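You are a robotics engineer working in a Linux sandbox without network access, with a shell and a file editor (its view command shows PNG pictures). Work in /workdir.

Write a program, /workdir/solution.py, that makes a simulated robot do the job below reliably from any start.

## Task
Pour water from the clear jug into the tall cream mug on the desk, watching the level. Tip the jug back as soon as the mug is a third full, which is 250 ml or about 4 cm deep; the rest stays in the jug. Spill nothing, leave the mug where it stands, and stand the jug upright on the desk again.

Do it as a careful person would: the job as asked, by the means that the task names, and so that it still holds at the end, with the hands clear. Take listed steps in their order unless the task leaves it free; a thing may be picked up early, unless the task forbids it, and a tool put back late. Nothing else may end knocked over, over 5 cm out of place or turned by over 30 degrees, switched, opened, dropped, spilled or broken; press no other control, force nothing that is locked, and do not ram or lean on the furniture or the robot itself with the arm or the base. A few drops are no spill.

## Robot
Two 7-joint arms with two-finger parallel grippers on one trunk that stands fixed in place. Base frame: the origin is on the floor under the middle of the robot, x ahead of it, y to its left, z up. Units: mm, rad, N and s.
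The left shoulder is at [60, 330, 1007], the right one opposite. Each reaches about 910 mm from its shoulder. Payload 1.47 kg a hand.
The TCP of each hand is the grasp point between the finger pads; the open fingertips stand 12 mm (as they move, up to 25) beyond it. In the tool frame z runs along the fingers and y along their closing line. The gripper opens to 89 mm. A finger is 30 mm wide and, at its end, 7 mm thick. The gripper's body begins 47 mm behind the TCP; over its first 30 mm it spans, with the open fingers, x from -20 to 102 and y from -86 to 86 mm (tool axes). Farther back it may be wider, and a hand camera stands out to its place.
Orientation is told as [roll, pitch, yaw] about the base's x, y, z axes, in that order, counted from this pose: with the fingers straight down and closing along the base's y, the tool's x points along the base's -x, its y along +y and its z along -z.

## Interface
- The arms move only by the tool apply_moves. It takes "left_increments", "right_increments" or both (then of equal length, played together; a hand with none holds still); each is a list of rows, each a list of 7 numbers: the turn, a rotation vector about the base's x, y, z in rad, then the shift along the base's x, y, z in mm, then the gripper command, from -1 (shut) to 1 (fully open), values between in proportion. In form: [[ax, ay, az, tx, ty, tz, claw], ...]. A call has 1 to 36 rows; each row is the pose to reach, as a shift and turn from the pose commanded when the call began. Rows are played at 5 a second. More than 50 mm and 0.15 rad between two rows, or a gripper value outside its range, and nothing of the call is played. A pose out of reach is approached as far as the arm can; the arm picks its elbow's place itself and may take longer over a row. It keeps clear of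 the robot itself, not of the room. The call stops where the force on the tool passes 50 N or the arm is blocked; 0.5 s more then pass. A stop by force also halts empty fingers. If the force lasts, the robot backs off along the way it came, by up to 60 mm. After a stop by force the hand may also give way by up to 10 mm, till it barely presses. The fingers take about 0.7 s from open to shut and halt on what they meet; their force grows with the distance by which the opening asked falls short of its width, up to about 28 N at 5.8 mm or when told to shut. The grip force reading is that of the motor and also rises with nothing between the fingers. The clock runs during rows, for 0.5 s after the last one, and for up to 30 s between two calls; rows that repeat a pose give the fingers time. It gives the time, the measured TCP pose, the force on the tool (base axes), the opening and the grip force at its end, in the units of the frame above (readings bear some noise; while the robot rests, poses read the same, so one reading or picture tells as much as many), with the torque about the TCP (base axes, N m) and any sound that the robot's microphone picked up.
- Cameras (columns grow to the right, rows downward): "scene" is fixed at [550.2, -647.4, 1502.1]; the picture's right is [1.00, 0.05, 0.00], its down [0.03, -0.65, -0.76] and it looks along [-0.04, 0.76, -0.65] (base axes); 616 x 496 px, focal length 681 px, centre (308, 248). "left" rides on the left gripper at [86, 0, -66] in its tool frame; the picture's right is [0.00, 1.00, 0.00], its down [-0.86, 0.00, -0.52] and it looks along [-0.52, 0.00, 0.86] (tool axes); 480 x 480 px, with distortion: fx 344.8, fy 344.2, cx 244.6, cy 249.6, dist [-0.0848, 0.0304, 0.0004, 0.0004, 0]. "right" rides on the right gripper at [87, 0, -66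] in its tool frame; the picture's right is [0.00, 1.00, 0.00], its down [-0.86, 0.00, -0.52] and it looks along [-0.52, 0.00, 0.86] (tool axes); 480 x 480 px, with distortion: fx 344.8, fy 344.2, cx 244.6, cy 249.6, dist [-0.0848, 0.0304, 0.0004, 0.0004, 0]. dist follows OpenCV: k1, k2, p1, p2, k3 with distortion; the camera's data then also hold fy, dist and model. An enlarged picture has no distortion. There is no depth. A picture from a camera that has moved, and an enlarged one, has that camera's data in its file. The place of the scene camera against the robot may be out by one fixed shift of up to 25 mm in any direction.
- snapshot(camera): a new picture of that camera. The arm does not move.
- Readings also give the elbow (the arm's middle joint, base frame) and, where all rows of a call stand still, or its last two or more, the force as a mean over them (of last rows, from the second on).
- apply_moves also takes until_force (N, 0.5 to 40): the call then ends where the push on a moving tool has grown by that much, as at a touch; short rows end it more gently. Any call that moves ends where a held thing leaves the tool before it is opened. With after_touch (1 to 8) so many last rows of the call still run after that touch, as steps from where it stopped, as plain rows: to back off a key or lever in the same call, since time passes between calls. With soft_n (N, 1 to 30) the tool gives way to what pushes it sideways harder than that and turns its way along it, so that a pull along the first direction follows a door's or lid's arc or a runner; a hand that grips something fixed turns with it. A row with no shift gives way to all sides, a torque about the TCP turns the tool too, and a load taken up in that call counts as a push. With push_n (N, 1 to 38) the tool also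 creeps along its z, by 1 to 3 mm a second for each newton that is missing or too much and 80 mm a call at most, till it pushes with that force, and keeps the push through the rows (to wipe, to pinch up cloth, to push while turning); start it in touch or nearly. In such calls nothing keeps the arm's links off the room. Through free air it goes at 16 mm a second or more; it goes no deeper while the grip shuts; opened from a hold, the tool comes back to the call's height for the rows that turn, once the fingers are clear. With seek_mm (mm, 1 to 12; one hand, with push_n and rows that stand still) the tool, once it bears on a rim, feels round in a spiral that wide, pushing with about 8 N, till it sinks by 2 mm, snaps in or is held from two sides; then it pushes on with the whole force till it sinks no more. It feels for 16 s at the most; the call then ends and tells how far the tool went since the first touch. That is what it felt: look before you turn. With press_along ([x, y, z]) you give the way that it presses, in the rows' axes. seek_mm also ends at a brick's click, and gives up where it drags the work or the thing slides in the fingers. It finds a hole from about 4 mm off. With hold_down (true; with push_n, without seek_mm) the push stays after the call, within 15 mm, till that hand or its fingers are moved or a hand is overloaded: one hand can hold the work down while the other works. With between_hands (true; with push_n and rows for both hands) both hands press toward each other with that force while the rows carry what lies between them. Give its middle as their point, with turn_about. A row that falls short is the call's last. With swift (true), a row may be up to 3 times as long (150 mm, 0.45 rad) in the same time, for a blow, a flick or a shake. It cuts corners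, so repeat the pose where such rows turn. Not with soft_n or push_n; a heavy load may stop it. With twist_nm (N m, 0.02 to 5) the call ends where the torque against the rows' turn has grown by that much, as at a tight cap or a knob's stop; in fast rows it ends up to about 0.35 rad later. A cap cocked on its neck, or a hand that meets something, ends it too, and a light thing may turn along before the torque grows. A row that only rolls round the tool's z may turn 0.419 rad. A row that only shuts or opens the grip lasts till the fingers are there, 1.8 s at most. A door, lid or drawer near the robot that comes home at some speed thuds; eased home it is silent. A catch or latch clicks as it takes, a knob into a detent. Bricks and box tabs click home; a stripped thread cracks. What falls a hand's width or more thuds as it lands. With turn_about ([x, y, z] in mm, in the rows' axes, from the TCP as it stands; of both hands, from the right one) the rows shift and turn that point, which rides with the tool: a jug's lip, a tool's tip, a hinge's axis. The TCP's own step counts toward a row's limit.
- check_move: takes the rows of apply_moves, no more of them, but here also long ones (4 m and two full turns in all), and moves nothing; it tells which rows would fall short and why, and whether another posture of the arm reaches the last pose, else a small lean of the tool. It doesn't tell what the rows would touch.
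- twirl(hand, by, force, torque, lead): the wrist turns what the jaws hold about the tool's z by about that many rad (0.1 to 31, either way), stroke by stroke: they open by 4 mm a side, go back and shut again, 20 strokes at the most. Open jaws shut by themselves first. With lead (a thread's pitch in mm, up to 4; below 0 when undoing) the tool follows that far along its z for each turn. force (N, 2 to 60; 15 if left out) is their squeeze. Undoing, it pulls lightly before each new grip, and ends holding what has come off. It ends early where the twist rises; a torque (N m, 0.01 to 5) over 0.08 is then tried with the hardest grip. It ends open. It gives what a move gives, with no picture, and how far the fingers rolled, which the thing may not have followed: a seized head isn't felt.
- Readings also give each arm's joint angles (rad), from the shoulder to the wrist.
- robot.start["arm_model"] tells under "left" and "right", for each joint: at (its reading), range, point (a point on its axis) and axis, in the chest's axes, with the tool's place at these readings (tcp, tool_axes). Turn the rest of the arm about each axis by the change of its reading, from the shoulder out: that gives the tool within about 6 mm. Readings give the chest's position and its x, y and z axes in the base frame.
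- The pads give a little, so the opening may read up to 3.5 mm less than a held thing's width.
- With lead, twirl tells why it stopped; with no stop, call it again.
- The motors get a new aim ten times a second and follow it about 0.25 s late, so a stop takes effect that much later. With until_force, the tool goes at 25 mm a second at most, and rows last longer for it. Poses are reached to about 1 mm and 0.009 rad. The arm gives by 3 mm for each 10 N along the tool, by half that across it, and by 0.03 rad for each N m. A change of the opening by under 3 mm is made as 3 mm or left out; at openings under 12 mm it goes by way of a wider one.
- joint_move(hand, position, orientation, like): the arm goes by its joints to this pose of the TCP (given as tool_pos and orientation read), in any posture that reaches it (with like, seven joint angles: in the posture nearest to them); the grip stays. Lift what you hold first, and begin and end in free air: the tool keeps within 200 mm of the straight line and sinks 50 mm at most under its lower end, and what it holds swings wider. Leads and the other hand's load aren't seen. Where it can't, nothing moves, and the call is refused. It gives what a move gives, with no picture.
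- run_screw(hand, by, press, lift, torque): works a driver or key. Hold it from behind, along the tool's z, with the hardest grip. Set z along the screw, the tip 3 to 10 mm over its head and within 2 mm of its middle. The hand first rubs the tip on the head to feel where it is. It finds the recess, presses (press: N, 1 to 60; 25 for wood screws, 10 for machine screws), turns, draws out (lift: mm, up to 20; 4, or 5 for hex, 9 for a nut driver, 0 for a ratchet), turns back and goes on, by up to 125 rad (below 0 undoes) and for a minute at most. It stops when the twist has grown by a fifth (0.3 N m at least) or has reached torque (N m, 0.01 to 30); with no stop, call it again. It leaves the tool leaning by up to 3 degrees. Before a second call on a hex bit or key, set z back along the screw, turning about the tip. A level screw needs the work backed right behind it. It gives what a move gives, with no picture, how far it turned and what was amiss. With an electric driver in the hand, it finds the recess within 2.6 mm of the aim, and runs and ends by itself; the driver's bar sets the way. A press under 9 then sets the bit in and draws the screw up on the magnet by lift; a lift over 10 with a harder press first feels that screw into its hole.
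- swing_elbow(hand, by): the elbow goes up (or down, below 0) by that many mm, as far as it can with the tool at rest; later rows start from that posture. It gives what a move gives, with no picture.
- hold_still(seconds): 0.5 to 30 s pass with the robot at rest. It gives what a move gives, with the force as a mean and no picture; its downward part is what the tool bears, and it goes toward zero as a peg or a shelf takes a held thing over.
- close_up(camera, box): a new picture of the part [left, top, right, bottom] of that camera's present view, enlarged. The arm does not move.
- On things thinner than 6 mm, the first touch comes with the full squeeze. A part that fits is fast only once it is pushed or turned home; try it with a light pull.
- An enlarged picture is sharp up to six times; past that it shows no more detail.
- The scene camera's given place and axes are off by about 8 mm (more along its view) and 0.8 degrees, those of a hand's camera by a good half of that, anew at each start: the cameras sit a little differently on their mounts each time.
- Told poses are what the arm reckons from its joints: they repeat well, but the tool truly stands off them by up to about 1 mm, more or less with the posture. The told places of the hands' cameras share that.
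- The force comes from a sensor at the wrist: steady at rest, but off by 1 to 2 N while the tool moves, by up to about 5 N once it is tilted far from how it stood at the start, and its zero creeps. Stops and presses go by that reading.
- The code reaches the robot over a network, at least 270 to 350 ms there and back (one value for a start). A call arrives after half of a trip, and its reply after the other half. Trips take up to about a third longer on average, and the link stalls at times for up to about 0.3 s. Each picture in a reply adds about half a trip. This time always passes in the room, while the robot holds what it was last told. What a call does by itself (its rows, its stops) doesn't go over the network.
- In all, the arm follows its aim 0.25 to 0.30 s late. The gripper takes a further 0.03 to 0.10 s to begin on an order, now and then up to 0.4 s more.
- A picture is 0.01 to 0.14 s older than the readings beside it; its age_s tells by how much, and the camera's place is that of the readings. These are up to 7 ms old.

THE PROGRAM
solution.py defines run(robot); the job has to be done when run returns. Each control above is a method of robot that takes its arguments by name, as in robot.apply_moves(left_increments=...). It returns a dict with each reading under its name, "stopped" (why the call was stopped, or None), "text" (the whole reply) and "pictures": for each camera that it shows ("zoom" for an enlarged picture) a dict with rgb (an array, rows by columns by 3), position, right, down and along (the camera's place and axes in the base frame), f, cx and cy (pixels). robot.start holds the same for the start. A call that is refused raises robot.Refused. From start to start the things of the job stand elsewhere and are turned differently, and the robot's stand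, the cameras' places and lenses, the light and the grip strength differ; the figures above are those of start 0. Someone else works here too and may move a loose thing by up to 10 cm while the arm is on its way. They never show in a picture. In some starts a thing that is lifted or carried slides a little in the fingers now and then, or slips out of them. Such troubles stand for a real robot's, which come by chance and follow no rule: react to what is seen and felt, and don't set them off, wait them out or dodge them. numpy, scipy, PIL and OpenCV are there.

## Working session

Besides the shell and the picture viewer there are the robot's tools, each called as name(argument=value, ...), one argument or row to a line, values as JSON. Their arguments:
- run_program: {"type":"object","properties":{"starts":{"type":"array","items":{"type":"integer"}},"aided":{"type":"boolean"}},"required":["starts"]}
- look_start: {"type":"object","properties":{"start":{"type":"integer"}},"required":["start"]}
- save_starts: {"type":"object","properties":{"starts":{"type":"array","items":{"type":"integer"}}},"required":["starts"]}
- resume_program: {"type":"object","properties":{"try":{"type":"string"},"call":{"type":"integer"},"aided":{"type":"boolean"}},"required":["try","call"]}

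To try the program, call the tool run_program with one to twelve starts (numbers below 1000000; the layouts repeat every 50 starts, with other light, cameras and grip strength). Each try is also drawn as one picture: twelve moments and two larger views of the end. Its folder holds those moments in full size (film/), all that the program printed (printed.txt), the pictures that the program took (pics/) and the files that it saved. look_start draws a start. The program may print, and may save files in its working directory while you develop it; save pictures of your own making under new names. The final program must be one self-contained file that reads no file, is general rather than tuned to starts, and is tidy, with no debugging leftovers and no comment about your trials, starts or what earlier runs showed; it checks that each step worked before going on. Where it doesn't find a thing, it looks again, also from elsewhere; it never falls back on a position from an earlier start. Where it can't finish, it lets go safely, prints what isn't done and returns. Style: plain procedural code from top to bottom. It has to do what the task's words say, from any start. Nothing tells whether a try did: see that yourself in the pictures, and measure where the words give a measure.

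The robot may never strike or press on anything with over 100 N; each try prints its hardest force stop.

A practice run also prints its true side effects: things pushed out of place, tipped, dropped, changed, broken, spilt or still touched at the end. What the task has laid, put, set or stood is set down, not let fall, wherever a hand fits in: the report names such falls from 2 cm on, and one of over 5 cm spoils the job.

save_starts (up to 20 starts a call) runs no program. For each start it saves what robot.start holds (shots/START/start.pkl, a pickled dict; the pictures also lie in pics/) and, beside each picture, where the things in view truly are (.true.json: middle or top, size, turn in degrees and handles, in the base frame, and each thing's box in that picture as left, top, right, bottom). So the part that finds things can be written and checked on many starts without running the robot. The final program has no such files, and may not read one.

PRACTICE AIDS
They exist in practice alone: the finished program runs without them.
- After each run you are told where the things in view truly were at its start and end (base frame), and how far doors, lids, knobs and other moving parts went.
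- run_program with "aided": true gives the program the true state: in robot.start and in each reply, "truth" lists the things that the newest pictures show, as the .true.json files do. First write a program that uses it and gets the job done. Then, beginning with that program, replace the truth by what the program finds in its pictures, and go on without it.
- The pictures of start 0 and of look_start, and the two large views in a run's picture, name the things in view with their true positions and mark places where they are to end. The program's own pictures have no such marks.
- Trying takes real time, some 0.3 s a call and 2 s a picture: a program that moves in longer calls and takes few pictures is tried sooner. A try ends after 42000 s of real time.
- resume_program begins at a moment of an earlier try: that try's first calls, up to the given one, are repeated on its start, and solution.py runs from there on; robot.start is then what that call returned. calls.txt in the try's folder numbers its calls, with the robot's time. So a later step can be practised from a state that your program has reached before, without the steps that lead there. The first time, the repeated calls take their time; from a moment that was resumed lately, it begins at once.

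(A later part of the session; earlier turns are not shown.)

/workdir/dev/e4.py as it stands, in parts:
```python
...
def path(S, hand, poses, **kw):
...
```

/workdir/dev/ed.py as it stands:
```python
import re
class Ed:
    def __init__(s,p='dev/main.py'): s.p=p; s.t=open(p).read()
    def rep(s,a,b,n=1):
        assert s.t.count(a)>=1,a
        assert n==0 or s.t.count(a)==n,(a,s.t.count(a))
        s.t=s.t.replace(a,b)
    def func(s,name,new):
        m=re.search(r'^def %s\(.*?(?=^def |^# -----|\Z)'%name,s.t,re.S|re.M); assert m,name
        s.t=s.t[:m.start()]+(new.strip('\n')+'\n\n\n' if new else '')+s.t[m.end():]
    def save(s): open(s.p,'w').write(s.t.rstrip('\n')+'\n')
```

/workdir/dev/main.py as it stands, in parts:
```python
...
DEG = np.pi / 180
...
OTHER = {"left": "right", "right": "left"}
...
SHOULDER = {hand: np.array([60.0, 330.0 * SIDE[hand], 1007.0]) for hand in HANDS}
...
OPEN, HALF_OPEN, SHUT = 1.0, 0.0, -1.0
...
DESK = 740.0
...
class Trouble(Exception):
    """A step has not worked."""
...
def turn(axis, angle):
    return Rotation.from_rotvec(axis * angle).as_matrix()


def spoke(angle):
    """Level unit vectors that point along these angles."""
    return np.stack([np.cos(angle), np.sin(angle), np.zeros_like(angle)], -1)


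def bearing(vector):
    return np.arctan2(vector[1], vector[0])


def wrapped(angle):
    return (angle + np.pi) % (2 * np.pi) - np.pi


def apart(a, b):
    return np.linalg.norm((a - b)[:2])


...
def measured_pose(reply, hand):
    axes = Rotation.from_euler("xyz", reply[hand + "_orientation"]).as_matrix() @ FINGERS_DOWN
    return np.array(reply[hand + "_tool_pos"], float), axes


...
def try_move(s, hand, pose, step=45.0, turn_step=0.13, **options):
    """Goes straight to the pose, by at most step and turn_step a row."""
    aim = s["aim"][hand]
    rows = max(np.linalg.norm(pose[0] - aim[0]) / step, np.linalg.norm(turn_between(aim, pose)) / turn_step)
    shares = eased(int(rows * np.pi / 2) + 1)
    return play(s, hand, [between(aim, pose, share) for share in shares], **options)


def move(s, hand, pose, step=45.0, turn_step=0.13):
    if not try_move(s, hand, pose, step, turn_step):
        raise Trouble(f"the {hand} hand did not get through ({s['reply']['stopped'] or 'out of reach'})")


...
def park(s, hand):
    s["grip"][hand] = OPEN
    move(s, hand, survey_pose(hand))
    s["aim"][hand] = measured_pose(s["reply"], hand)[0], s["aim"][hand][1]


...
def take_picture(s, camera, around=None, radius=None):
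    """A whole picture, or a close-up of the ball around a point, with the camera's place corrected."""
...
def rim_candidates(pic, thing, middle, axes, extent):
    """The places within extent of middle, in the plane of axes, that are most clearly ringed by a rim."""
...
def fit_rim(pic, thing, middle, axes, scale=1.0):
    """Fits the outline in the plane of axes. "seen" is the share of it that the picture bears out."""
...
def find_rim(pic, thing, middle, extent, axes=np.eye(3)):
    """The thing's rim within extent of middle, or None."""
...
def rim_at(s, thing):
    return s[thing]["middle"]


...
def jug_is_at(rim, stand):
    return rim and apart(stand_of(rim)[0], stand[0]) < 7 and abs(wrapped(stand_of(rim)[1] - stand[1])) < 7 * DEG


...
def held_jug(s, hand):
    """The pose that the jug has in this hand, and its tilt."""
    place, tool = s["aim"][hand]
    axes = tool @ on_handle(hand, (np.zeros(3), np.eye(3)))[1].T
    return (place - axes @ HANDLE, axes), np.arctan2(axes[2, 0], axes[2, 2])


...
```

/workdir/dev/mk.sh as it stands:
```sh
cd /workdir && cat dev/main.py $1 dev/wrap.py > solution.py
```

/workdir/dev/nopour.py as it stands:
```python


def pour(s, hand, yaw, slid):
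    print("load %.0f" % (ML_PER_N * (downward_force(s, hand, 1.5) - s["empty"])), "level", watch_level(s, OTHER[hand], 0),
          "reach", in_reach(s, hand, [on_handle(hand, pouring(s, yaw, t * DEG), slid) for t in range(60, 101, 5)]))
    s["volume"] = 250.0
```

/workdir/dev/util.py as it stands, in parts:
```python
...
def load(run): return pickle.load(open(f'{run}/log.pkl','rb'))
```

View /workdir/pics/m.png

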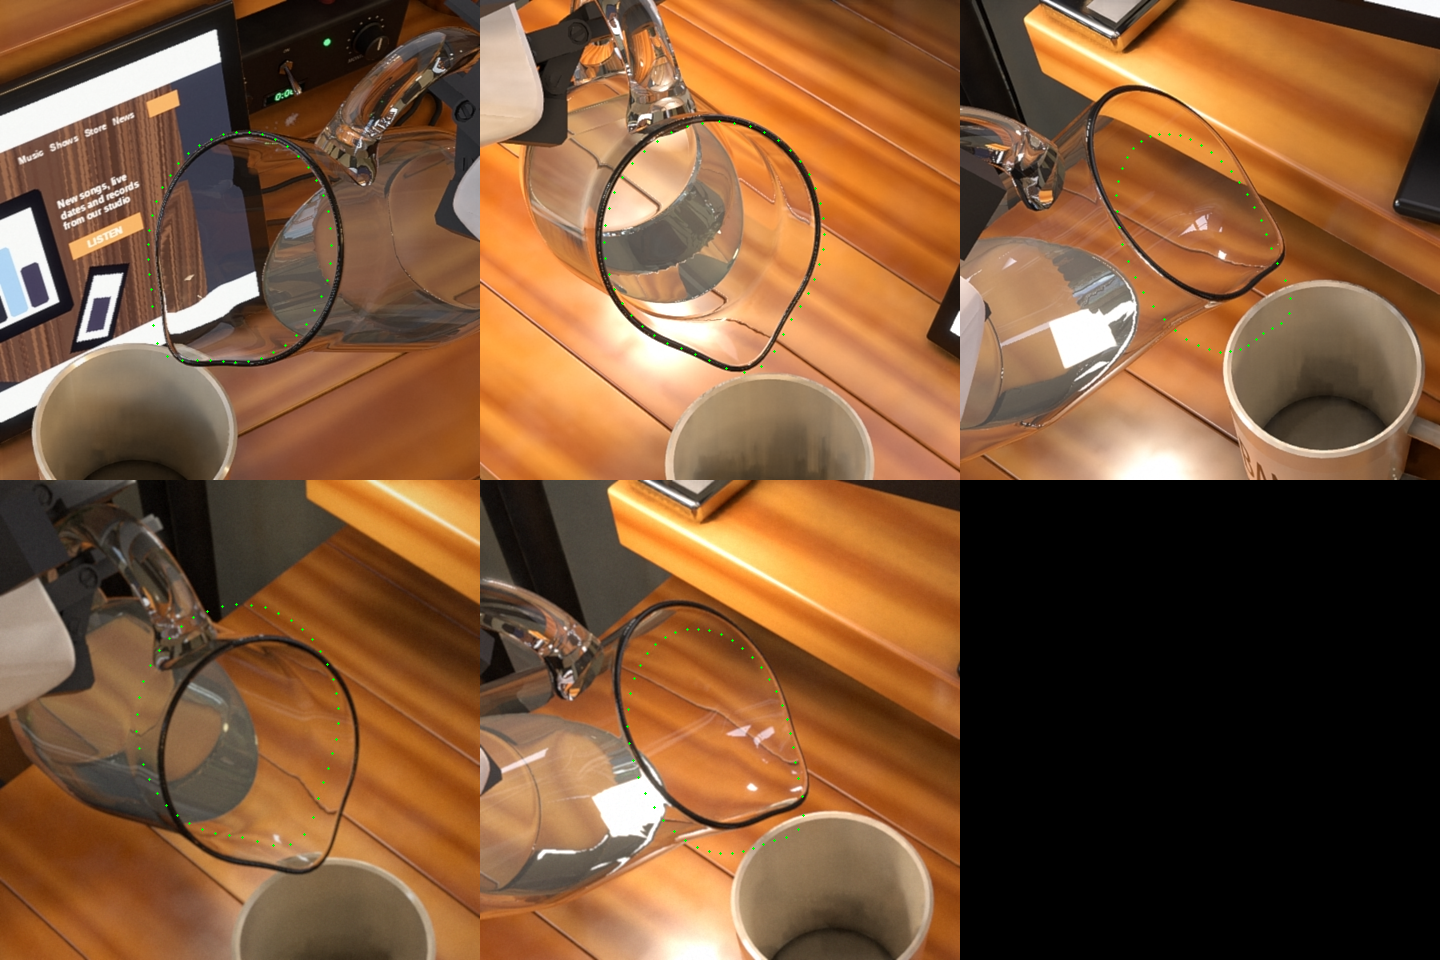

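```bash
cd /workdir; cat > dev/tr.py <<'E'
import sys; sys.path.insert(0,'dev')
from util import load
from main import *
np.set_printoptions(precision=2,suppress=True,linewidth=200)
run,hand,a,b=sys.argv[1],sys.argv[2],int(sys.argv[3]),int(sys.argv[4])
for t,r in load(run)[a:b]:
    o=''
    if hand+'_tool_pos' in r and not r.get('pictures'):
        pose=measured_pose(r,hand); jug,tilt=held_jug({'aim':{hand:pose}},hand)
        o='%.0f %s tilt %.0f w %.1f gf %.0f F %s Mtool %s'%(r['time'],pose[0].round().astype(int),tilt/DEG,r[hand+'_grip_width'],r[hand+'_finger_force'],np.round(r.get(hand+'_mean force',r[hand+'_ft_force']),1),np.array(r[hand+'_moment'])@pose[1])
    elif r.get('pictures'): o='pic '+str([(x['centre'],x['tilt'],x['yaw']) for x in r.get('truth',[]) if x['name']=='water jug'])
    print(t,o)
E
python3 - <<'E'
import sys; sys.path.insert(0,'dev')
from util import load
for k in (9,25,2):
    L=load(f'runs/014_start{k}'); print(k,[t for t,r in L if 'take_handle' in t][-1],[t for t,r in L if t.endswith('_pour')][0])
E
python3 dev/tr.py runs/014_start9 left 62 84; python3 dev/tr.py runs/014_start2 left 60 76
```

```text
9 075_take_handle 086_pour
25 089_take_handle 101_pour
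2 075_take_handle 087_pour
062_look_again 128 [ 559  228 1291] tilt 8 w 88.7 gf 0 F [-0.7 -0.2  0.5] Mtool [0. 0. 0.]
063_look_again pic [([629.0, -99.0, 845.0], 0, 42.0)]
064_look_again 131 [ 559  228 1291] tilt 8 w 88.7 gf 0 F [-0.5 -0.2  0.4] Mtool [ 0.01 -0.01  0.01]
065_take_handle 135 [ 645    8 1079] tilt -0 w 44.9 gf 0 F [-0.4 -0.8  1.7] Mtool [ 0.11 -0.23 -0.01]
066_take_handle 137 [ 644    7 1009] tilt -0 w 44.9 gf 0 F [-0.6 -0.8  1.4] Mtool [ 0.13 -0.19 -0.01]
067_take_handle 144 [645   8 879] tilt -0 w 44.9 gf 0 F [-0.6 -1.   1.5] Mtool [ 0.15 -0.19 -0.01]
068_take_handle 146 [645   7 879] tilt -0 w 44.9 gf 0 F [-0.5 -1.1  1.6] Mtool [ 0.15 -0.21 -0.01]
069_take_handle pic [([629.0, -99.0, 845.0], 0, 42.0)]
070_take_handle 151 [691 -45 867] tilt -0 w 44.9 gf 0 F [-0.5 -0.9  1.3] Mtool [ 0.14 -0.17 -0.01]
071_take_handle 153 [690 -45 867] tilt -0 w 44.9 gf 0 F [-0.7 -0.9  1.3] Mtool [ 0.15 -0.17 -0.01]
072_take_handle 155 [689 -48 868] tilt -1 w 15.6 gf 28 F [-2.7 -2.5  2.5] Mtool [ 0.1  -0.19 -0.36]
073_take_handle pic [([629.0, -99.0, 845.0], 0, 41.0)]
074_take_handle pic [([629.0, -99.0, 845.0], 0, 41.0)]
075_take_handle 159 [689 -48 868] tilt -1 w 16.0 gf 28 F [-2.7 -2.8  3.1] Mtool [ 0.05 -0.2  -0.42]
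076_start 166 [ 580 -145  942] tilt 48 w 15.6 gf 28 F [-0.5 -0.5 -6.7] Mtool [ 0.04 -0.23  0.35]
077_start 168 [ 580 -145  970] tilt 48 w 15.6 gf 28 F [ -0.5  -1.4 -12.2] Mtool [ 0.11 -0.16  0.25]
078_start 170 [ 580 -145  970] tilt 48 w 15.6 gf 28 F [ -0.7  -1.1 -12.2] Mtool [ 0.08 -0.18  0.26]
079_start 173 [ 580 -144 1108] tilt 48 w 15.6 gf 27 F [ -0.8  -1.3 -12. ] Mtool [ 0.08 -0.23  0.28]
080_start 182 [ 755  381 1108] tilt 48 w 15.6 gf 28 F [ -1.2  -0.4 -12.7] Mtool [-0.15 -0.07  0.38]
081_start 186 [ 755  382 1108] tilt 48 w 15.6 gf 28 F [ -0.8  -0.5 -12.5] Mtool [-0.16 -0.13  0.35]
082_start pic [([782.0, 357.0, 1030.0], 44, 129.0)]
083_start 189 [ 760  374 1019] tilt 54 w 15.6 gf 28 F [ -0.7  -0.9 -12.6] Mtool [-0.15 -0.08  0.19]
060_look_again pic [([573.0, -279.0, 845.0], 0, 45.0)]
061_look_again 109 [ 559  226 1291] tilt 8 w 88.9 gf 0 F [ 1.1 -0.8 -0.7] Mtool [ 0.08 -0.05  0.  ]
062_look_again 111 [ 559  227 1291] tilt 8 w 88.9 gf 0 F [ 1.  -1.1 -0.8] Mtool [ 0.12 -0.05  0.  ]
063_look_again pic [([573.0, -279.0, 845.0], 0, 45.0)]
064_look_again 114 [ 559  228 1291] tilt 8 w 88.9 gf 0 F [ 1.  -0.7 -0.6] Mtool [ 0.08 -0.07  0.02]
065_take_handle 120 [ 580 -172 1080] tilt -0 w 44.7 gf 0 F [ 2.4 -1.7 -0.9] Mtool [-0.1   0.04  0.02]
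066_take_handle 122 [ 580 -171 1010] tilt -0 w 44.7 gf 0 F [ 2.3 -1.8 -0.9] Mtool [-0.08  0.04  0.01]
067_take_handle 129 [ 580 -171  880] tilt -0 w 44.7 gf 0 F [ 2.6 -1.7 -0.8] Mtool [-0.12  0.04  0.02]
068_take_handle 131 [ 580 -172  880] tilt -0 w 44.7 gf 0 F [ 2.3 -1.9 -0.9] Mtool [-0.06  0.04  0.  ]
069_take_handle pic [([573.0, -279.0, 845.0], 0, 45.0)]
070_take_handle 136 [ 628 -221  868] tilt -0 w 44.7 gf 0 F [ 2.3 -1.7 -0.8] Mtool [-0.07  0.03  0.01]
071_take_handle 138 [ 628 -221  868] tilt -0 w 44.7 gf 0 F [ 2.4 -1.8 -0.8] Mtool [-0.09  0.02  0.01]
072_take_handle 140 [ 627 -222  868] tilt -1 w 15.6 gf 27 F [ 0.9 -3.2 -0.4] Mtool [-0.16  0.09 -0.34]
073_take_handle pic [([573.0, -279.0, 845.0], 0, 45.0)]
074_take_handle pic [([573.0, -279.0, 845.0], 0, 45.0)]
075_take_handle 144 [ 627 -222  868] tilt -1 w 16.1 gf 28 F [ 0.  -3.7  0.1] Mtool [-0.35 -0.13 -0.43]
```

```bash
cd /workdir; cat > dev/track.py <<'E'

_play = play
def play(s, hand, poses, **options):
    ok = _play(s, hand, poses, **options)
    if s["grip"][hand] == SHUT and s["reply"][hand + "_grip_width"] > 11 and s["volume"] == 0:
        jug, tilt = held_jug({"aim": {hand: measured_pose(s["reply"], hand)}}, hand)
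        r = s["robot"].snapshot(camera=OTHER[hand])
        for t in r.get("truth", []):
            if t["name"] == "water jug":
                print("   t %.0f tilt %.0f  d_tilt %.1f d_yaw %.1f d_handle" % (s["reply"]["time"], tilt / DEG, t["tilt"] - tilt / DEG, wrapped((t["yaw"] + 90) * DEG - bearing(jug[1][:, 1])) / DEG),
                      (t["handles"][0] - jug[0]) @ jug[1] - [106.5, 0, 134], "centre", (t["centre"] - jug[0]) @ jug[1] - [26.5, 0, 105])
    return ok
E
python3 - <<'E'
import sys; sys.path.insert(0,'dev')
from util import load
import main
from main import *
np.set_printoptions(precision=2,suppress=True)
rng=np.random.default_rng(0)
for k in (0,13,21,2,9,19,25,1):
    L=load(f'runs/014_start{k}')
    P=[r for t,r in L if 'shift_jug' in t and r.get('pictures')][1::2][:4]
    for r in P:
        p=list(r['pictures'].values())[0]; T=[t for t in r['truth'] if t['name']=='water jug']
        if not T: continue
        a=T[0]['yaw']*DEG; m=np.array(T[0]['centre'])-26.5*spoke(a); m[2]=949
        rim=find_rim(p,'jug',m,(15,15)) 
        best=max((fit_rim(p,'jug',x,turn(Z,a)) for x in rim_candidates(p,'jug',m,np.eye(3),(15,15))),key=lambda r:r['seen'])
        f=fit_rim(p,'jug',best['middle']+[2,-2,0],turn(Z,a))
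        fs=[fit_rim(p,'jug',best['middle']+rng.uniform(15,100)*spoke(rng.uniform(0,7)),turn(Z,a))['seen'] for _ in range(25)]
        print(k,'true seen %.2f'%f['seen'],(f['middle']-m)[:2],'false max %.2f'%max(fs))
E
```

```text
0 true seen 0.61 [-3.63  9.4 ] false max 0.17
0 true seen 0.64 [-3.95  9.31] false max 0.17
0 true seen 0.64 [-3.78  9.22] false max 0.18
0 true seen 0.62 [-3.7   9.51] false max 0.19
13 true seen 0.73 [-1.    1.42] false max 0.16
13 true seen 0.72 [-0.92  0.86] false max 0.15
13 true seen 0.60 [ 2.41 -2.38] false max 0.15
13 true seen 0.61 [ 2.4  -2.34] false max 0.18
21 true seen 0.56 [2.54 1.74] false max 0.17
21 true seen 0.53 [2.57 1.09] false max 0.12
21 true seen 0.54 [2.72 1.4 ] false max 0.12
21 true seen 0.52 [2.65 1.6 ] false max 0.11
2 true seen 0.63 [-0.58  3.44] false max 0.17
9 true seen 0.46 [ 5.84 -2.95] false max 0.13
19 true seen 0.51 [ -6.48 -10.66] false max 0.14
25 true seen 0.75 [-2.23 -1.6 ] false max 0.13
1 true seen 0.78 [-0.21 -9.06] false max 0.28
```

```bash
cd /workdir; python3 dev/tr.py runs/014_start1 right 25 54 | cut -c1-130; python3 - <<'E'
import sys; sys.path.insert(0,'dev')
from util import load
print(load('runs/014_start1')[42][1]['text'][:900])
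E
ls runs/014_start1/film
```

```text
025_shift_jug pic [([726.0, -159.0, 845.0], 0, -67.0)]
026_shift_jug 57 [ 687 -174  933] tilt 8 w 44.4 gf 0 F [-0.4 -0.1  0. ] Mtool [ 0.06  0.04 -0.  ]
027_shift_jug 58 [ 687 -174  934] tilt 8 w 44.4 gf 0 F [-0.5 -0.1  0. ] Mtool [0.06 0.06 0.  ]
028_shift_jug 60 [ 687 -170  934] tilt 7 w 8.8 gf 28 F [ 0.4  2.7 -0. ] Mtool [ 0.25  0.02 -0.  ]
029_shift_jug 63 [ 686 -174  949] tilt 9 w 8.4 gf 28 F [ -0.7  -0.3 -13.8] Mtool [-0.38 -0.05 -0.25]
030_shift_jug 64 [ 686 -175  950] tilt 8 w 8.4 gf 28 F [ -0.4  -0.2 -13.3] Mtool [-0.34 -0.13 -0.23]
031_shift_jug 66 [ 686 -174  952] tilt 8 w 8.4 gf 28 F [ -0.4  -0.2 -13.3] Mtool [-0.33 -0.13 -0.24]
032_shift_jug 68 [ 687 -174  952] tilt 8 w 8.4 gf 28 F [ -0.5  -0.2 -13.3] Mtool [-0.34 -0.08 -0.24]
033_shift_jug 70 [ 695 -181  951] tilt 9 w 8.4 gf 28 F [ -0.4  -0.5 -13.2] Mtool [-0.29 -0.14 -0.24]
034_shift_jug 71 [ 695 -181  951] tilt 9 w 8.4 gf 28 F [ -0.4  -0.2 -13. ] Mtool [-0.36 -0.13 -0.24]
035_shift_jug 73 [ 705 -183  951] tilt 8 w 8.4 gf 28 F [ -0.9  -0.4 -12.7] Mtool [-0.28 -0.18 -0.25]
036_shift_jug 74 [ 705 -183  951] tilt 8 w 8.4 gf 28 F [ -0.2  -0.5 -12.8] Mtool [-0.31 -0.15 -0.26]
037_shift_jug 76 [ 716 -181  952] tilt 8 w 8.4 gf 28 F [  0.1  -1.  -12.4] Mtool [-0.33 -0.08 -0.25]
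038_shift_jug 78 [ 716 -180  952] tilt 8 w 8.4 gf 28 F [ -0.   -0.8 -12.6] Mtool [-0.31 -0.12 -0.23]
039_shift_jug 80 [ 726 -173  952] tilt 8 w 8.4 gf 28 F [  0.1  -0.7 -12.1] Mtool [-0.35 -0.13 -0.24]
040_shift_jug 81 [ 726 -173  952] tilt 8 w 8.4 gf 27 F [ -0.2  -0.8 -12.5] Mtool [-0.32 -0.11 -0.24]
041_shift_jug 83 [ 732 -163  952] tilt 7 w 8.4 gf 28 F [  0.3  -1.7 -11.9] Mtool [-0.24 -0.15 -0.25]
042_shift_jug 85 [ 732 -162  953] tilt 8 w 8.4 gf 28 F [  0.   -1.  -12.4] Mtool [-0.29 -0.05 -0.23]
043_shift_jug 87 [ 732 -163  947] tilt 8 w 8.4 gf 28 F [ -0.1  -0.9 -12.4] Mtool [-0.32 -0.08 -0.24]
044_shift_jug 89 [ 732 -163  947] tilt 8 w 8.4 gf 28 F [  0.1  -0.8 -12.3] Mtool [-0.33 -0.08 -0.24]
045_shift_jug 90 [ 732 -163  945] tilt 8 w 8.4 gf 28 F [ 0.2 -2.2 -8. ] Mtool [-0.17 -0.14 -0.2 ]
046_shift_jug 92 [ 732 -164  945] tilt 8 w 8.4 gf 28 F [ 0.4 -2.4 -7.4] Mtool [-0.14 -0.14 -0.17]
047_shift_jug 93 [ 732 -164  945] tilt 7 w 8.4 gf 28 F [ 0.8 -3.7 -2.7] Mtool [ 0.01 -0.14 -0.15]
048_shift_jug 95 [ 732 -164  945] tilt 7 w 8.4 gf 28 F [ 0.7 -3.6 -2.7] Mtool [ 0.01 -0.14 -0.15]
049_shift_jug 96 [ 733 -165  944] tilt 7 w 8.4 gf 28 F [ 0.4 -4.4 -0.3] Mtool [ 0.1  -0.21 -0.12]
050_shift_jug 98 [ 733 -164  944] tilt 7 w 8.4 gf 28 F [ 0.5 -4.5 -0.1] Mtool [ 0.13 -0.23 -0.13]
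051_shift_jug 102 [ 732 -164  943] tilt 8 w 44.0 gf 0 F [ 0.1 -1.1 -0.3] Mtool [0.1  0.06 0.  ]
052_shift_jug 104 [ 732 -163 1050] tilt 8 w 44.0 gf 0 F [ 0.2 -1.2  0.4] Mtool [0.14 0.07 0.  ]
053_shift_jug 107 [ 730 -163 1048] tilt 3 w 44.0 gf 0 F [ 0.  -0.4 -0.1] Mtool [ 0.05  0.03 -0.  ]
time: 84.8
left_tool_pos: [559.3, 227.1, 1290.6]
left_orientation: [-0.005, 0.752, 2.938]
left_ft_force: [0.3, -0.1, 0.1]
left_mean force: [0.23, -0.34, 0.18]
left_moment: [0.02, 0.05, 0.02]
left_grip_width: 88.8
left_finger_force: 0.0
left_joint angles: [-0.314, -0.367, 0.387, 1.777, 0.244, 0.956, -0.161]
left_elbow: [9.9, 293.1, 1298.1]
right_tool_pos: [732.2, -162.3, 952.7]
right_orientation: [-0.002, 0.52, -2.29]
right_ft_force: [0.1, -1.0, -12.3]
right_mean force: [0.04, -0.96, -12.4]
right_moment: [-0.28, -0.24, 0.06]
right_grip_width: 8.4
right_finger_force: 28.3
right_joint angles: [-0.262, 0.567, 0.546, 1.566, 0.07, 0.668, -0.745]
right_elbow: [256.0, -354.0, 1229.9]
chest position: [0.4, -0.0, 1007.1]
chest axes: [[1.0, 0.0, -0.0003], [0.0, 1.0, 0.0001], [0.0003, -0.0001, 1.0]]
00_0s.png
01_15s.png
02_22s.png
03_36s.png
04_41s.png
05_57s.png
06_63s.png
07_76s.png
08_83s.png
09_95s.png
10_102s.png
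11_112s.png
```

View /workdir/runs/014_start1/film.png

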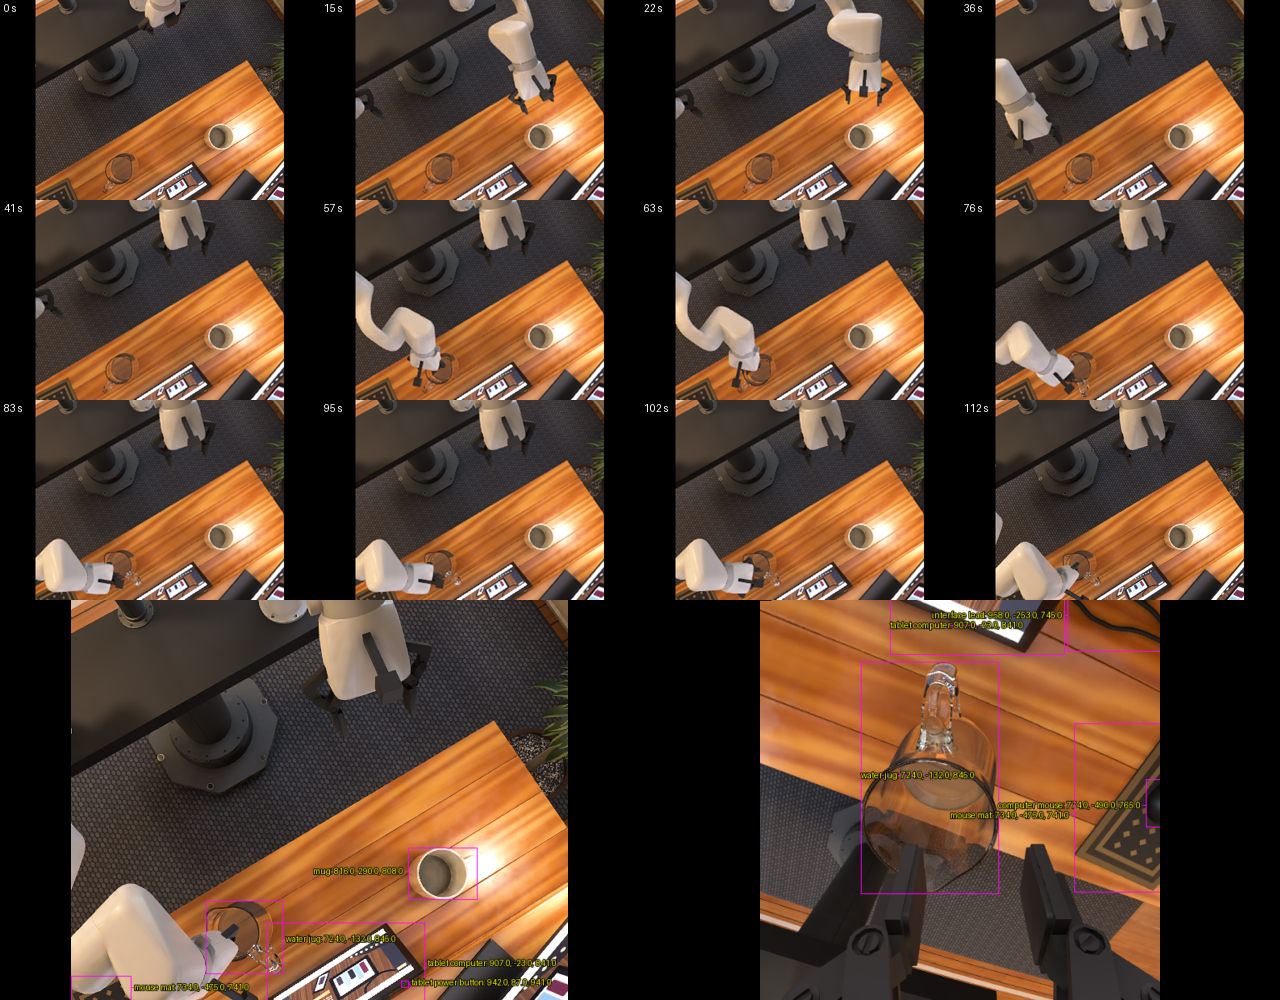

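```bash
cd /workdir; python3 - <<'E'
import sys; sys.path.insert(0,'dev')
from ed import Ed
e=Ed()
e.func('fingers_down','''
def fingers_down(hand, place):
    """A pose toward this place that is easy to reach, with the fingers down and the wrist in the middle of its turn."""
    ahead = spoke(bearing(place - SHOULDER[hand]))
    return place - max(0, apart(place, SHOULDER[hand]) - 540) * ahead, np.column_stack([ahead, np.cross(-Z, ahead), -Z])
''')
e.func('withdraw','''
def withdraw(s, hand):
    """Takes the empty hand straight up, clear of the things on the desk, and parks it."""
    place, axes = s["aim"][hand]
    try_move(s, hand, (np.r_[place[:2], max(place[2], DESK + 310)], axes), 30)
    if s["aim"][hand][0][2] < DESK + 250:
        raise Trouble(f"the {hand} hand did not get clear of the desk")
    if axes[2, 2] < -0.8:
        move(s, hand, fingers_down(hand, s["aim"][hand][0]))
    park(s, hand)
''')
e.func('jug_is_at','''
def jug_is_in_place(s, pic):
    """Whether the picture shows the jug's rim where it was last seen."""
    rim = fit_rim(pic, "jug", rim_at(s, "jug"), s["jug"]["axes"])
    return rim["seen"] > 0.35 and apart(rim["middle"], rim_at(s, "jug")) < 7
''')
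e.rep('''        unmoved = jug_is_at(find_rim(take_picture(s, hand), "jug", rim_at(s, "jug"), (15, 15)), way[0])
        if unmoved and try_move''','''        if jug_is_in_place(s, take_picture(s, hand)) and try_move''')
e.rep('10, 0.11, until_force=5','10, 0.11, until_force=8')
e.rep('''    if jug_is_at(sight(s, watcher, "jug"), stand) and try_move(s, hand, grasp, 8, until_force=4):''','''    if jug_is_in_place(s, close_up_of(s, watcher, "jug")) and try_move(s, hand, grasp, 8, until_force=4):''')
e.rep('''jug_is_at(sight(s, watcher, "jug"), stand)''','''jug_is_in_place(s, close_up_of(s, watcher, "jug"))''')
e.func('sight','''
def close_up_of(s, hand, thing):
    return take_picture(s, hand, rim_at(s, thing), 95)


def sight(s, hand, thing):
    """The thing's rim in a close-up of the place where it was last seen, or None."""
    return find_rim(close_up_of(s, hand, thing), thing, rim_at(s, thing), (30, 30))
''')
e.save()
E
sh dev/mk.sh "dev/nopour.py dev/track.py"
```

```text
(no output)
```

run_program(
  starts=[9,25,13,21],
  aided=true,
)

```text
start 9: the program ran to its end; ended at 265 s after 143 calls; force stops 1, the hardest at 61 N; side effects: desk mug was pushed out of place; picture: runs/015_start9/film.png
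truly, at the start (base frame, mm): water jug middle [628.0, -129.0, 845.0], turned -71.0 degrees; mug middle [857.0, 203.0, 808.0], turned -82.0 degrees
truly, at the end (base frame, mm): water jug middle [624.0, -93.0, 845.0], turned 34.0 degrees; mug middle [903.0, 109.0, 808.0], turned -52.0 degrees; far screen middle [1012.0, 117.0, 1136.0], turned -74.0 degrees; tablet power button middle [892.0, 35.0, 941.0], slid to -0.0 (shut 0.0, open 1.0)
truly, parts that move: tablet power button slides from 0 (shut) to 1 (open) mm: -0 at the start, -0 to -0 on the way, -0 at the end; little desk lamp power button slides from 0 (shut) to 3 (open) mm: -0 at the start, -0 to -0 on the way, -0 at the end; audio interface gain knob turns from 0 (shut) to 270 (open) degrees: 0 at the start, 0 to 0 on the way, 0 at the end; far screen power button slides from 0 (shut) to 2 (open) mm: -0 at the start, -0 to -0 on the way, -0 at the end; audio interface phantom switch turns from 0 (shut) to 50 (open) degrees: -0 at the start, -0 to -0 on the way, -0 at the end
t
   t 162 tilt 49  d_tilt 1.9 d_yaw -1.9 d_handle [ 2.  -0.7 -1.9] centre [ 2.   0.8 -4.4]
   t 165 tilt 48  d_tilt 1.9 d_yaw -1.9 d_handle [ 1.4 -0.5 -0.7] centre [ 2.3  0.3 -3.4]
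   t 170 tilt 48  d_tilt 1.7 d_yaw 1.8 d_handle [ 1.3 -1.4 -1.2] centre [ 1.8 -2.5 -3.3]
   t 179 tilt 48  d_tilt -3.2 d_yaw 5.1 d_handle [-0.1 -1.6 -8.9] centre [-2.2 -4.4 -3.7]
   t 188 tilt 54  d_tilt -3.0 d_yaw 5.0 d_handle [ 0.3 -1.5 -8.1] centre [-2.3 -4.9 -3.2]
floor 6.0 slid [113.8  14.2  -7.2]
   ! start 90 stopped in row 19 (left hand): the force on the tool passed its limit at 61 N (the reading []
   t 193 tilt 51  d_tilt -11.9 d_yaw -7.9 d_handle [ -0.7   1.  -15.7] centre [-5.4  5.8  1.8]
Putting the jug back, since the left hand did not get through (stopped in row 19 (left hand): the force on the tool passed its limit at 61 N (the readings are from after the stop); the commanded pose is now the measured one).
   t 215 tilt 48  d_tilt 5.4 d_yaw -3.7 d_handle [  2.5   1.7 -11.1] centre [  5.    6.8 -18.8]
   t 218 tilt 40  d_tilt 5.6 d_yaw -3.6 d_handle [  2.5   1.3 -10.7] centre [  5.8   7.  -18.7]
   t 222 tilt 33  d_tilt 5.6 d_yaw -2.5 d_handle [  1.9   0.8 -11.5] centre [  5.3   7.1 -18.1]
   t 226 tilt 26  d_tilt 5.5 d_yaw -2.9 d_handle [  2.6   1.9 -11.3] centre [  5.3   7.2 -17.5]
   t 230 tilt 19  d_tilt -2.7 d_yaw -1.4 d_handle [ 0.5  1.4 -9.6] centre [-1.2  4.4 -4.6]
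   t 234 tilt 11  d_tilt -1.7 d_yaw -0.6 d_handle [ 0.3  0.9 -9.4] centre [-1.2  3.6 -5.7]
   t 237 tilt 8  d_tilt -1.1 d_yaw -0.5 d_handle [ 0.4  0.4 -8.7] centre [-0.8  3.  -5.5]
   t 240 tilt 6  d_tilt -1.6 d_yaw -0.2 d_handle [ 0.6  0.8 -9.7] centre [-1.2  3.4 -5.9]
   t 244 tilt 3  d_tilt -0.8 d_yaw -0.4 d_handle [ 0.3  0.5 -8.7] centre [-1.4  3.5 -5.7]
   t 247 tilt 0  d_tilt 2.6 d_yaw -1.6 d_handle [ 0.1  1.3 -9.2] centre [-1.1  3.7 -5.6]
256 put_back   jug err [ 6.5 -9.7] 6.2 mug err [-35.5  95.4]
   ! start 128 stopped in row 9 (left hand): the arm was blocked (hand on the other arm); the commanded p []
Beginning anew, since the left hand did not get through (stopped in row 9 (left hand): the arm was blocked (hand on the other arm); the commanded pose is now the measured one).
   ! start 130 stopped in row 7 (left hand): the arm was blocked (hand on the other arm); the commanded p []
Not done, since the left hand did not get through (stopped in row 7 (left hand): the arm was blocked (hand on the other arm); the commanded pose is now the measured one). The mug holds about 0 of 250 ml.

start 25: the program ran to its end; ended at 266 s after 146 calls; force stops 0; side effects: none; picture: runs/015_start25/film.png
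truly, at the start (base frame, mm): water jug middle [742.0, -148.0, 845.0], turned 97.0 degrees; mug middle [841.0, 256.0, 808.0], turned -146.0 degrees
truly, at the end (base frame, mm): water jug middle [719.0, -149.0, 845.0], turned 61.0 degrees; mug middle [841.0, 256.0, 808.0], turned -146.0 degrees
truly, parts that move: little desk lamp power button slides from 0 (shut) to 3 (open) mm: -0 at the start, -0 to -0 on the way, -0 at the end; audio interface gain knob turns from 0 (shut) to 270 (open) degrees: 0 at the start, 0 to 0 on the way, 0 at the end; audio interface phantom switch turns from 0 (shut) to 50 (open) degrees: -0 at the start, -0 to -0 on the way, -0 at the end; audio interface monitor knob turns from 0 (shut) to 270 (open) degrees: 135 at the start, 135 to 135 on the way, 135 at the end; far screen power button slides from 0 (shut) to 2 (open) mm: -0 at the start, -0 to -0 on the way, -0 at the end; tablet power button slides from 0 (shut) to 1 (open) mm: -0 at the start, -0 to -0 on the way, -0 at the end
38 survey   jug err [-1.1  0.4] 0.3 mug err [-2.  -0.4] corner [584. 610.]
112 shift_jug   jug err [ 3.6 -7.2] 33.3 mug err [-2.  -0.4] by right lean to [ 714. -170.] 63
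122 look_again   jug err [0.2 0.2] -0.3 mug err [-2.2 -0.5]
   t 147 tilt -1  d_tilt 0.8 d_yaw 0.3 d_handle [ 0.8 -0.4 -0.6] centre [ 1.2 -1.  -1.7]
150 take_handle True  jug err [-0.8  0.2] -0.3 mug err [-2.2 -0.5] left
   t 157 tilt 49  d_tilt -2.0 d_yaw 0.4 d_handle [-0.1  0.  -6.5] centre [-0.7 -0.7 -3.7]
   t 161 tilt 48  d_tilt -2.0 d_yaw 0.4 d_handle [ 0.1 -0.1 -6.8] centre [-1.5 -1.1 -3.7]
   t 166 tilt 48  d_tilt -1.8 d_yaw 0.4 d_handle [ 0.1  0.6 -6.4] centre [-1.6  0.2 -1.9]
   t 177 tilt 48  d_tilt -3.8 d_yaw 3.8 d_handle [-0.9 -5.9 -9.6] centre [-2.7 -8.2 -3.4]
   t 185 tilt 54  d_tilt -3.8 d_yaw 3.6 d_handle [-0.9 -5.1 -9.8] centre [-2.6 -7.  -2.9]
floor 3.5 slid [ -2.8 -22.9  -9. ]
   t 188 tilt 54  d_tilt -3.8 d_yaw 3.6 d_handle [-0.3 -6.5 -9.6] centre [-2.8 -8.4 -3.4]
load 1351 level (True, 0.0) reach True
191 pour   jug tilt 49 mug err [-3.7 -2.7]
249 put_back   jug err [4.4 9.5] 2.7 mug err [-3.7 -2.7]
266 look_again   jug err [-0.1  1. ] 0.1 mug err [-2.1 -0.4]
Done: the mug holds about 250 ml and the jug stands on the desk.

start 13: the program ran to its end; ended at 549 s after 317 calls; force stops 0; side effects: none; picture: runs/015_start13/film.png
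truly, at the start (base frame, mm): water jug middle [630.0, -39.0, 845.0], turned -97.0 degrees; mug middle [822.0, 303.0, 808.0], turned -41.0 degrees
truly, at the end (base frame, mm): water jug middle [608.0, 0.0, 845.0], turned 50.0 degrees; mug middle [822.0, 303.0, 808.0], turned -41.0 degrees
truly, parts that move: little desk lamp power button slides from 0 (shut) to 3 (open) mm: -0 at the start, -0 to -0 on the way, -0 at the end; tablet power button slides from 0 (shut) to 1 (open) mm: -0 at the start, -0 to -0 on the way, -0 at the end; audio interface phantom switch turns from 0 (shut) to 50 (open) degrees: -0 at the start, -0 to -0 on the way, -0 at the end; audio interface gain knob turns from 0 (shut) to 270 (open) degrees: 0 at the start, 0 to 0 on the way, 0 at the end; far screen power button slides from 0 (shut) to 2 (open) mm: -0 at the start, -0 to -0 on the way, -0 at the end
40 survey   jug err [-0.5 -0.9] -0.6 mug err [ 1.9 -1.1] corner [536. 604.]
119 shift_jug   jug err [8.7 3.4] -46.6 mug err [ 1.9 -1.1] by right to [616. -26.] -53
130 look_again   jug err [ 1.6 -0.3] -0.1 mug err [ 2.1 -1. ]
   ! shift_jug 80 stopped in row 5 (right hand): the force on the tool changed by as much as was asked; the  []
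194 shift_jug   jug err [9.  3.9] -31.1 mug err [ 2.1 -1. ] by right to [616. -26.] 47
206 look_again   jug err [1.9 0.5] 1.0 mug err [ 2.1 -1.1]
   ! shift_jug 116 stopped in row 3 (right hand): the force on the tool changed by as much as was asked; the  []
269 shift_jug   jug err [3.2 9.7] -32.0 mug err [ 2.1 -1.1] by right to [616. -26.] 47
281 look_again   jug err [2.8 2.2] 0.5 mug err [ 2.2 -0.9]
315 shift_jug   jug err [11.4 -3.5] -2.5 mug err [ 2.2 -0.9] by right to [616. -26.] 47
326 look_again   jug err [2.3 2.2] 0.2 mug err [ 2.3 -0.9]
392 shift_jug   jug err [14.7 -0.3] -31.8 mug err [ 2.3 -0.9] by right to [616. -26.] 47
404 look_again   jug err [2.4 2.7] -0.6 mug err [ 2. -1.]
   t 427 tilt -1  d_tilt 0.6 d_yaw 0.1 d_handle [ 1.4  0.5 -1.5] centre [ 1.   0.4 -2.3]
431 take_handle True  jug err [1.8 0.4] 0.4 mug err [ 2. -1.] left
   t 438 tilt 49  d_tilt 0.4 d_yaw -0.2 d_handle [ 0.7 -0.2 -2.8] centre [ 1.4 -0.4 -3.3]
   t 442 tilt 48  d_tilt 1.2 d_yaw 0.8 d_handle [ 1.2  1.2 -2.3] centre [ 0.5  0.1 -3.4]
   t 447 tilt 48  d_tilt 1.1 d_yaw 0.8 d_handle [ 0.6  0.2 -2.3] centre [ 1.1 -0.3 -3.1]
   t 457 tilt 48  d_tilt -4.0 d_yaw 8.8 d_handle [-0.1 -2.7 -9.1] centre [-2.6 -8.9 -3.5]
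   t 464 tilt 54  d_tilt -3.8 d_yaw 9.4 d_handle [-1.4 -3.3 -8.9] centre [-2.8 -9.  -4. ]
floor 11.25 slid [ 24.1 -11.3  15.8]
   t 468 tilt 54  d_tilt -4.0 d_yaw 9.4 d_handle [-0.1 -2.9 -9.3] centre [-2.  -9.5 -3.6]
load 1303 level (True, 0.0) reach True
471 pour   jug tilt 50 mug err [3.2 1.7]
531 put_back   jug err [12.7 -2.7] -2.6 mug err [3.2 1.7]
548 look_again   jug err [2.2 2.9] -0.3 mug err [ 1.7 -1.1]
Done: the mug holds about 250 ml and the jug stands on the desk.

start 21: the program ran to its end; ended at 896 s after 507 calls; force stops 0; side effects: none; picture: runs/015_start21/film.png
truly, at the start (base frame, mm): water jug middle [559.0, -186.0, 845.0], turned -42.0 degrees; mug middle [775.0, 336.0, 808.0], turned 165.0 degrees
truly, at the end (base frame, mm): water jug middle [582.0, -195.0, 845.0], turned 29.0 degrees; mug middle [775.0, 336.0, 808.0], turned 165.0 degrees; far screen middle [962.0, 167.0, 1136.0], turned -74.0 degrees
truly, parts that move: little desk lamp power button slides from 0 (shut) to 3 (open) mm: -0 at the start, -0 to -0 on the way, -0 at the end; tablet power button slides from 0 (shut) to 1 (open) mm: -0 at the start, -0 to -0 on the way, -0 at the end; audio interface monitor knob turns from 0 (shut) to 270 (open) degrees: 135 at the start, 135 to 135 on the way, 135 at the end; far screen power button slides from 0 (shut) to 2 (open) mm: -0 at the start, -0 to -0 on the way, -0 at the end; audio interface gain knob turns from 0 (shut) to 270 (open) degrees: 0 at the start, 0 to 0 on the way, 0 at the end; audio interface phantom switch turns from 0 (shut) to 50 (open) degrees: -0 at the start, -0 to -0 on the way, -0 at the end
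  0.6 -1.1] centre [ 1.2  1.3 -3.2]
   t 669 tilt 48  d_tilt -1.0 d_yaw 0.9 d_handle [ 1.2  0.3 -5.3] centre [-0.7 -0.8 -3.5]
   ! start 334 None ['right hand out of reach, approached as far as the arm can: row 12 (row 12: the arm would meet the other arm; short by 4.0 mm and 0.0 rad)']
Putting the jug back, since the right hand did not get through (out of reach).
   t 676 tilt 48  d_tilt -1.0 d_yaw 0.9 d_handle [ 1.2  0.4 -5.2] centre [-0.7 -0.8 -3.3]
   t 681 tilt 48  d_tilt -1.0 d_yaw 0.9 d_handle [ 1.1  0.4 -5.1] centre [-0.8 -0.7 -3.2]
   t 694 tilt 48  d_tilt -0.7 d_yaw 0.6 d_handle [ 0.3  0.  -5.7] centre [-0.9 -0.4 -3.2]
   t 698 tilt 40  d_tilt -2.9 d_yaw -0.0 d_handle [-0.1 -1.  -8.2] centre [-1.4 -0.9 -3.7]
   t 705 tilt 40  d_tilt -2.1 d_yaw 10.7 d_handle [ -0.1  -9.5 -10.3] centre [ -1.3 -15.8  -7. ]
   t 708 tilt 33  d_tilt -1.0 d_yaw 8.9 d_handle [ 0.1 -9.2 -9.8] centre [ -0.7 -14.3  -7. ]
   t 712 tilt 26  d_tilt 0.1 d_yaw 8.8 d_handle [ -0.3  -8.7 -10.5] centre [ -0.6 -14.9  -8.1]
   t 716 tilt 19  d_tilt 1.1 d_yaw 7.8 d_handle [ -0.1  -8.9 -10. ] centre [ -0.7 -14.5  -7.3]
   t 719 tilt 12  d_tilt 2.1 d_yaw 7.7 d_handle [ 0.6 -9.4 -9.8] centre [ -0.8 -15.2  -7.7]
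   t 722 tilt 5  d_tilt 5.1 d_yaw 7.8 d_handle [ 0.5 -9.  -9.7] centre [ -0.6 -14.1  -7. ]
   t 725 tilt 3  d_tilt 7.5 d_yaw 7.6 d_handle [ -0.1  -9.7 -10.2] centre [ -0.6 -14.   -6.8]
734 put_back   jug err [ 1.7 -2.6] 5.0 mug err [-0.8 -0.1]
751 look_again   jug err [1.9 0.8] 0.4 mug err [-0.6  0.2]
   t 774 tilt -1  d_tilt 0.7 d_yaw -0.4 d_handle [ 1.4  1.1 -0.9] centre [ 0.6  2.6 -1.9]
778 take_handle True  jug err [ 1.9 -0.2] 0.4 mug err [-0.6  0.2] left
   t 786 tilt 48  d_tilt 1.4 d_yaw -0.3 d_handle [ 1.3  1.7 -1.7] centre [ 1.1  1.8 -3.5]
   t 788 tilt 48  d_tilt 1.4 d_yaw -0.3 d_handle [ 1.1  0.4 -1.2] centre [ 1.2  1.3 -3.3]
   t 794 tilt 48  d_tilt 1.3 d_yaw 0.0 d_handle [ 0.9  1.1 -1.3] centre [ 0.7  1.1 -3. ]
   t 806 tilt 48  d_tilt -0.8 d_yaw 1.1 d_handle [ 1.   0.2 -5.1] centre [-1.2 -0.1 -3.1]
   t 813 tilt 54  d_tilt -0.8 d_yaw 1.3 d_handle [ 0.4  0.8 -5.9] centre [-0.7  0.2 -3.3]
floor 6.75 slid [10.2  4.6  3.8]
   t 817 tilt 54  d_tilt -0.8 d_yaw 1.3 d_handle [ 0.5  0.3 -5.2] centre [-0.9  0.3 -3.8]
load 1218 level (True, 0.0) reach False
820 pour   jug tilt 53 mug err [-1.9  0.2]
879 put_back   jug err [5.3 1. ] 2.4 mug err [-1.9  0.2]
896 look_again   jug err [2.  0.1] 0.5 mug err [-0.5 -0.1]
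Done: the mug holds about 250 ml and the jug stands on the desk.
```

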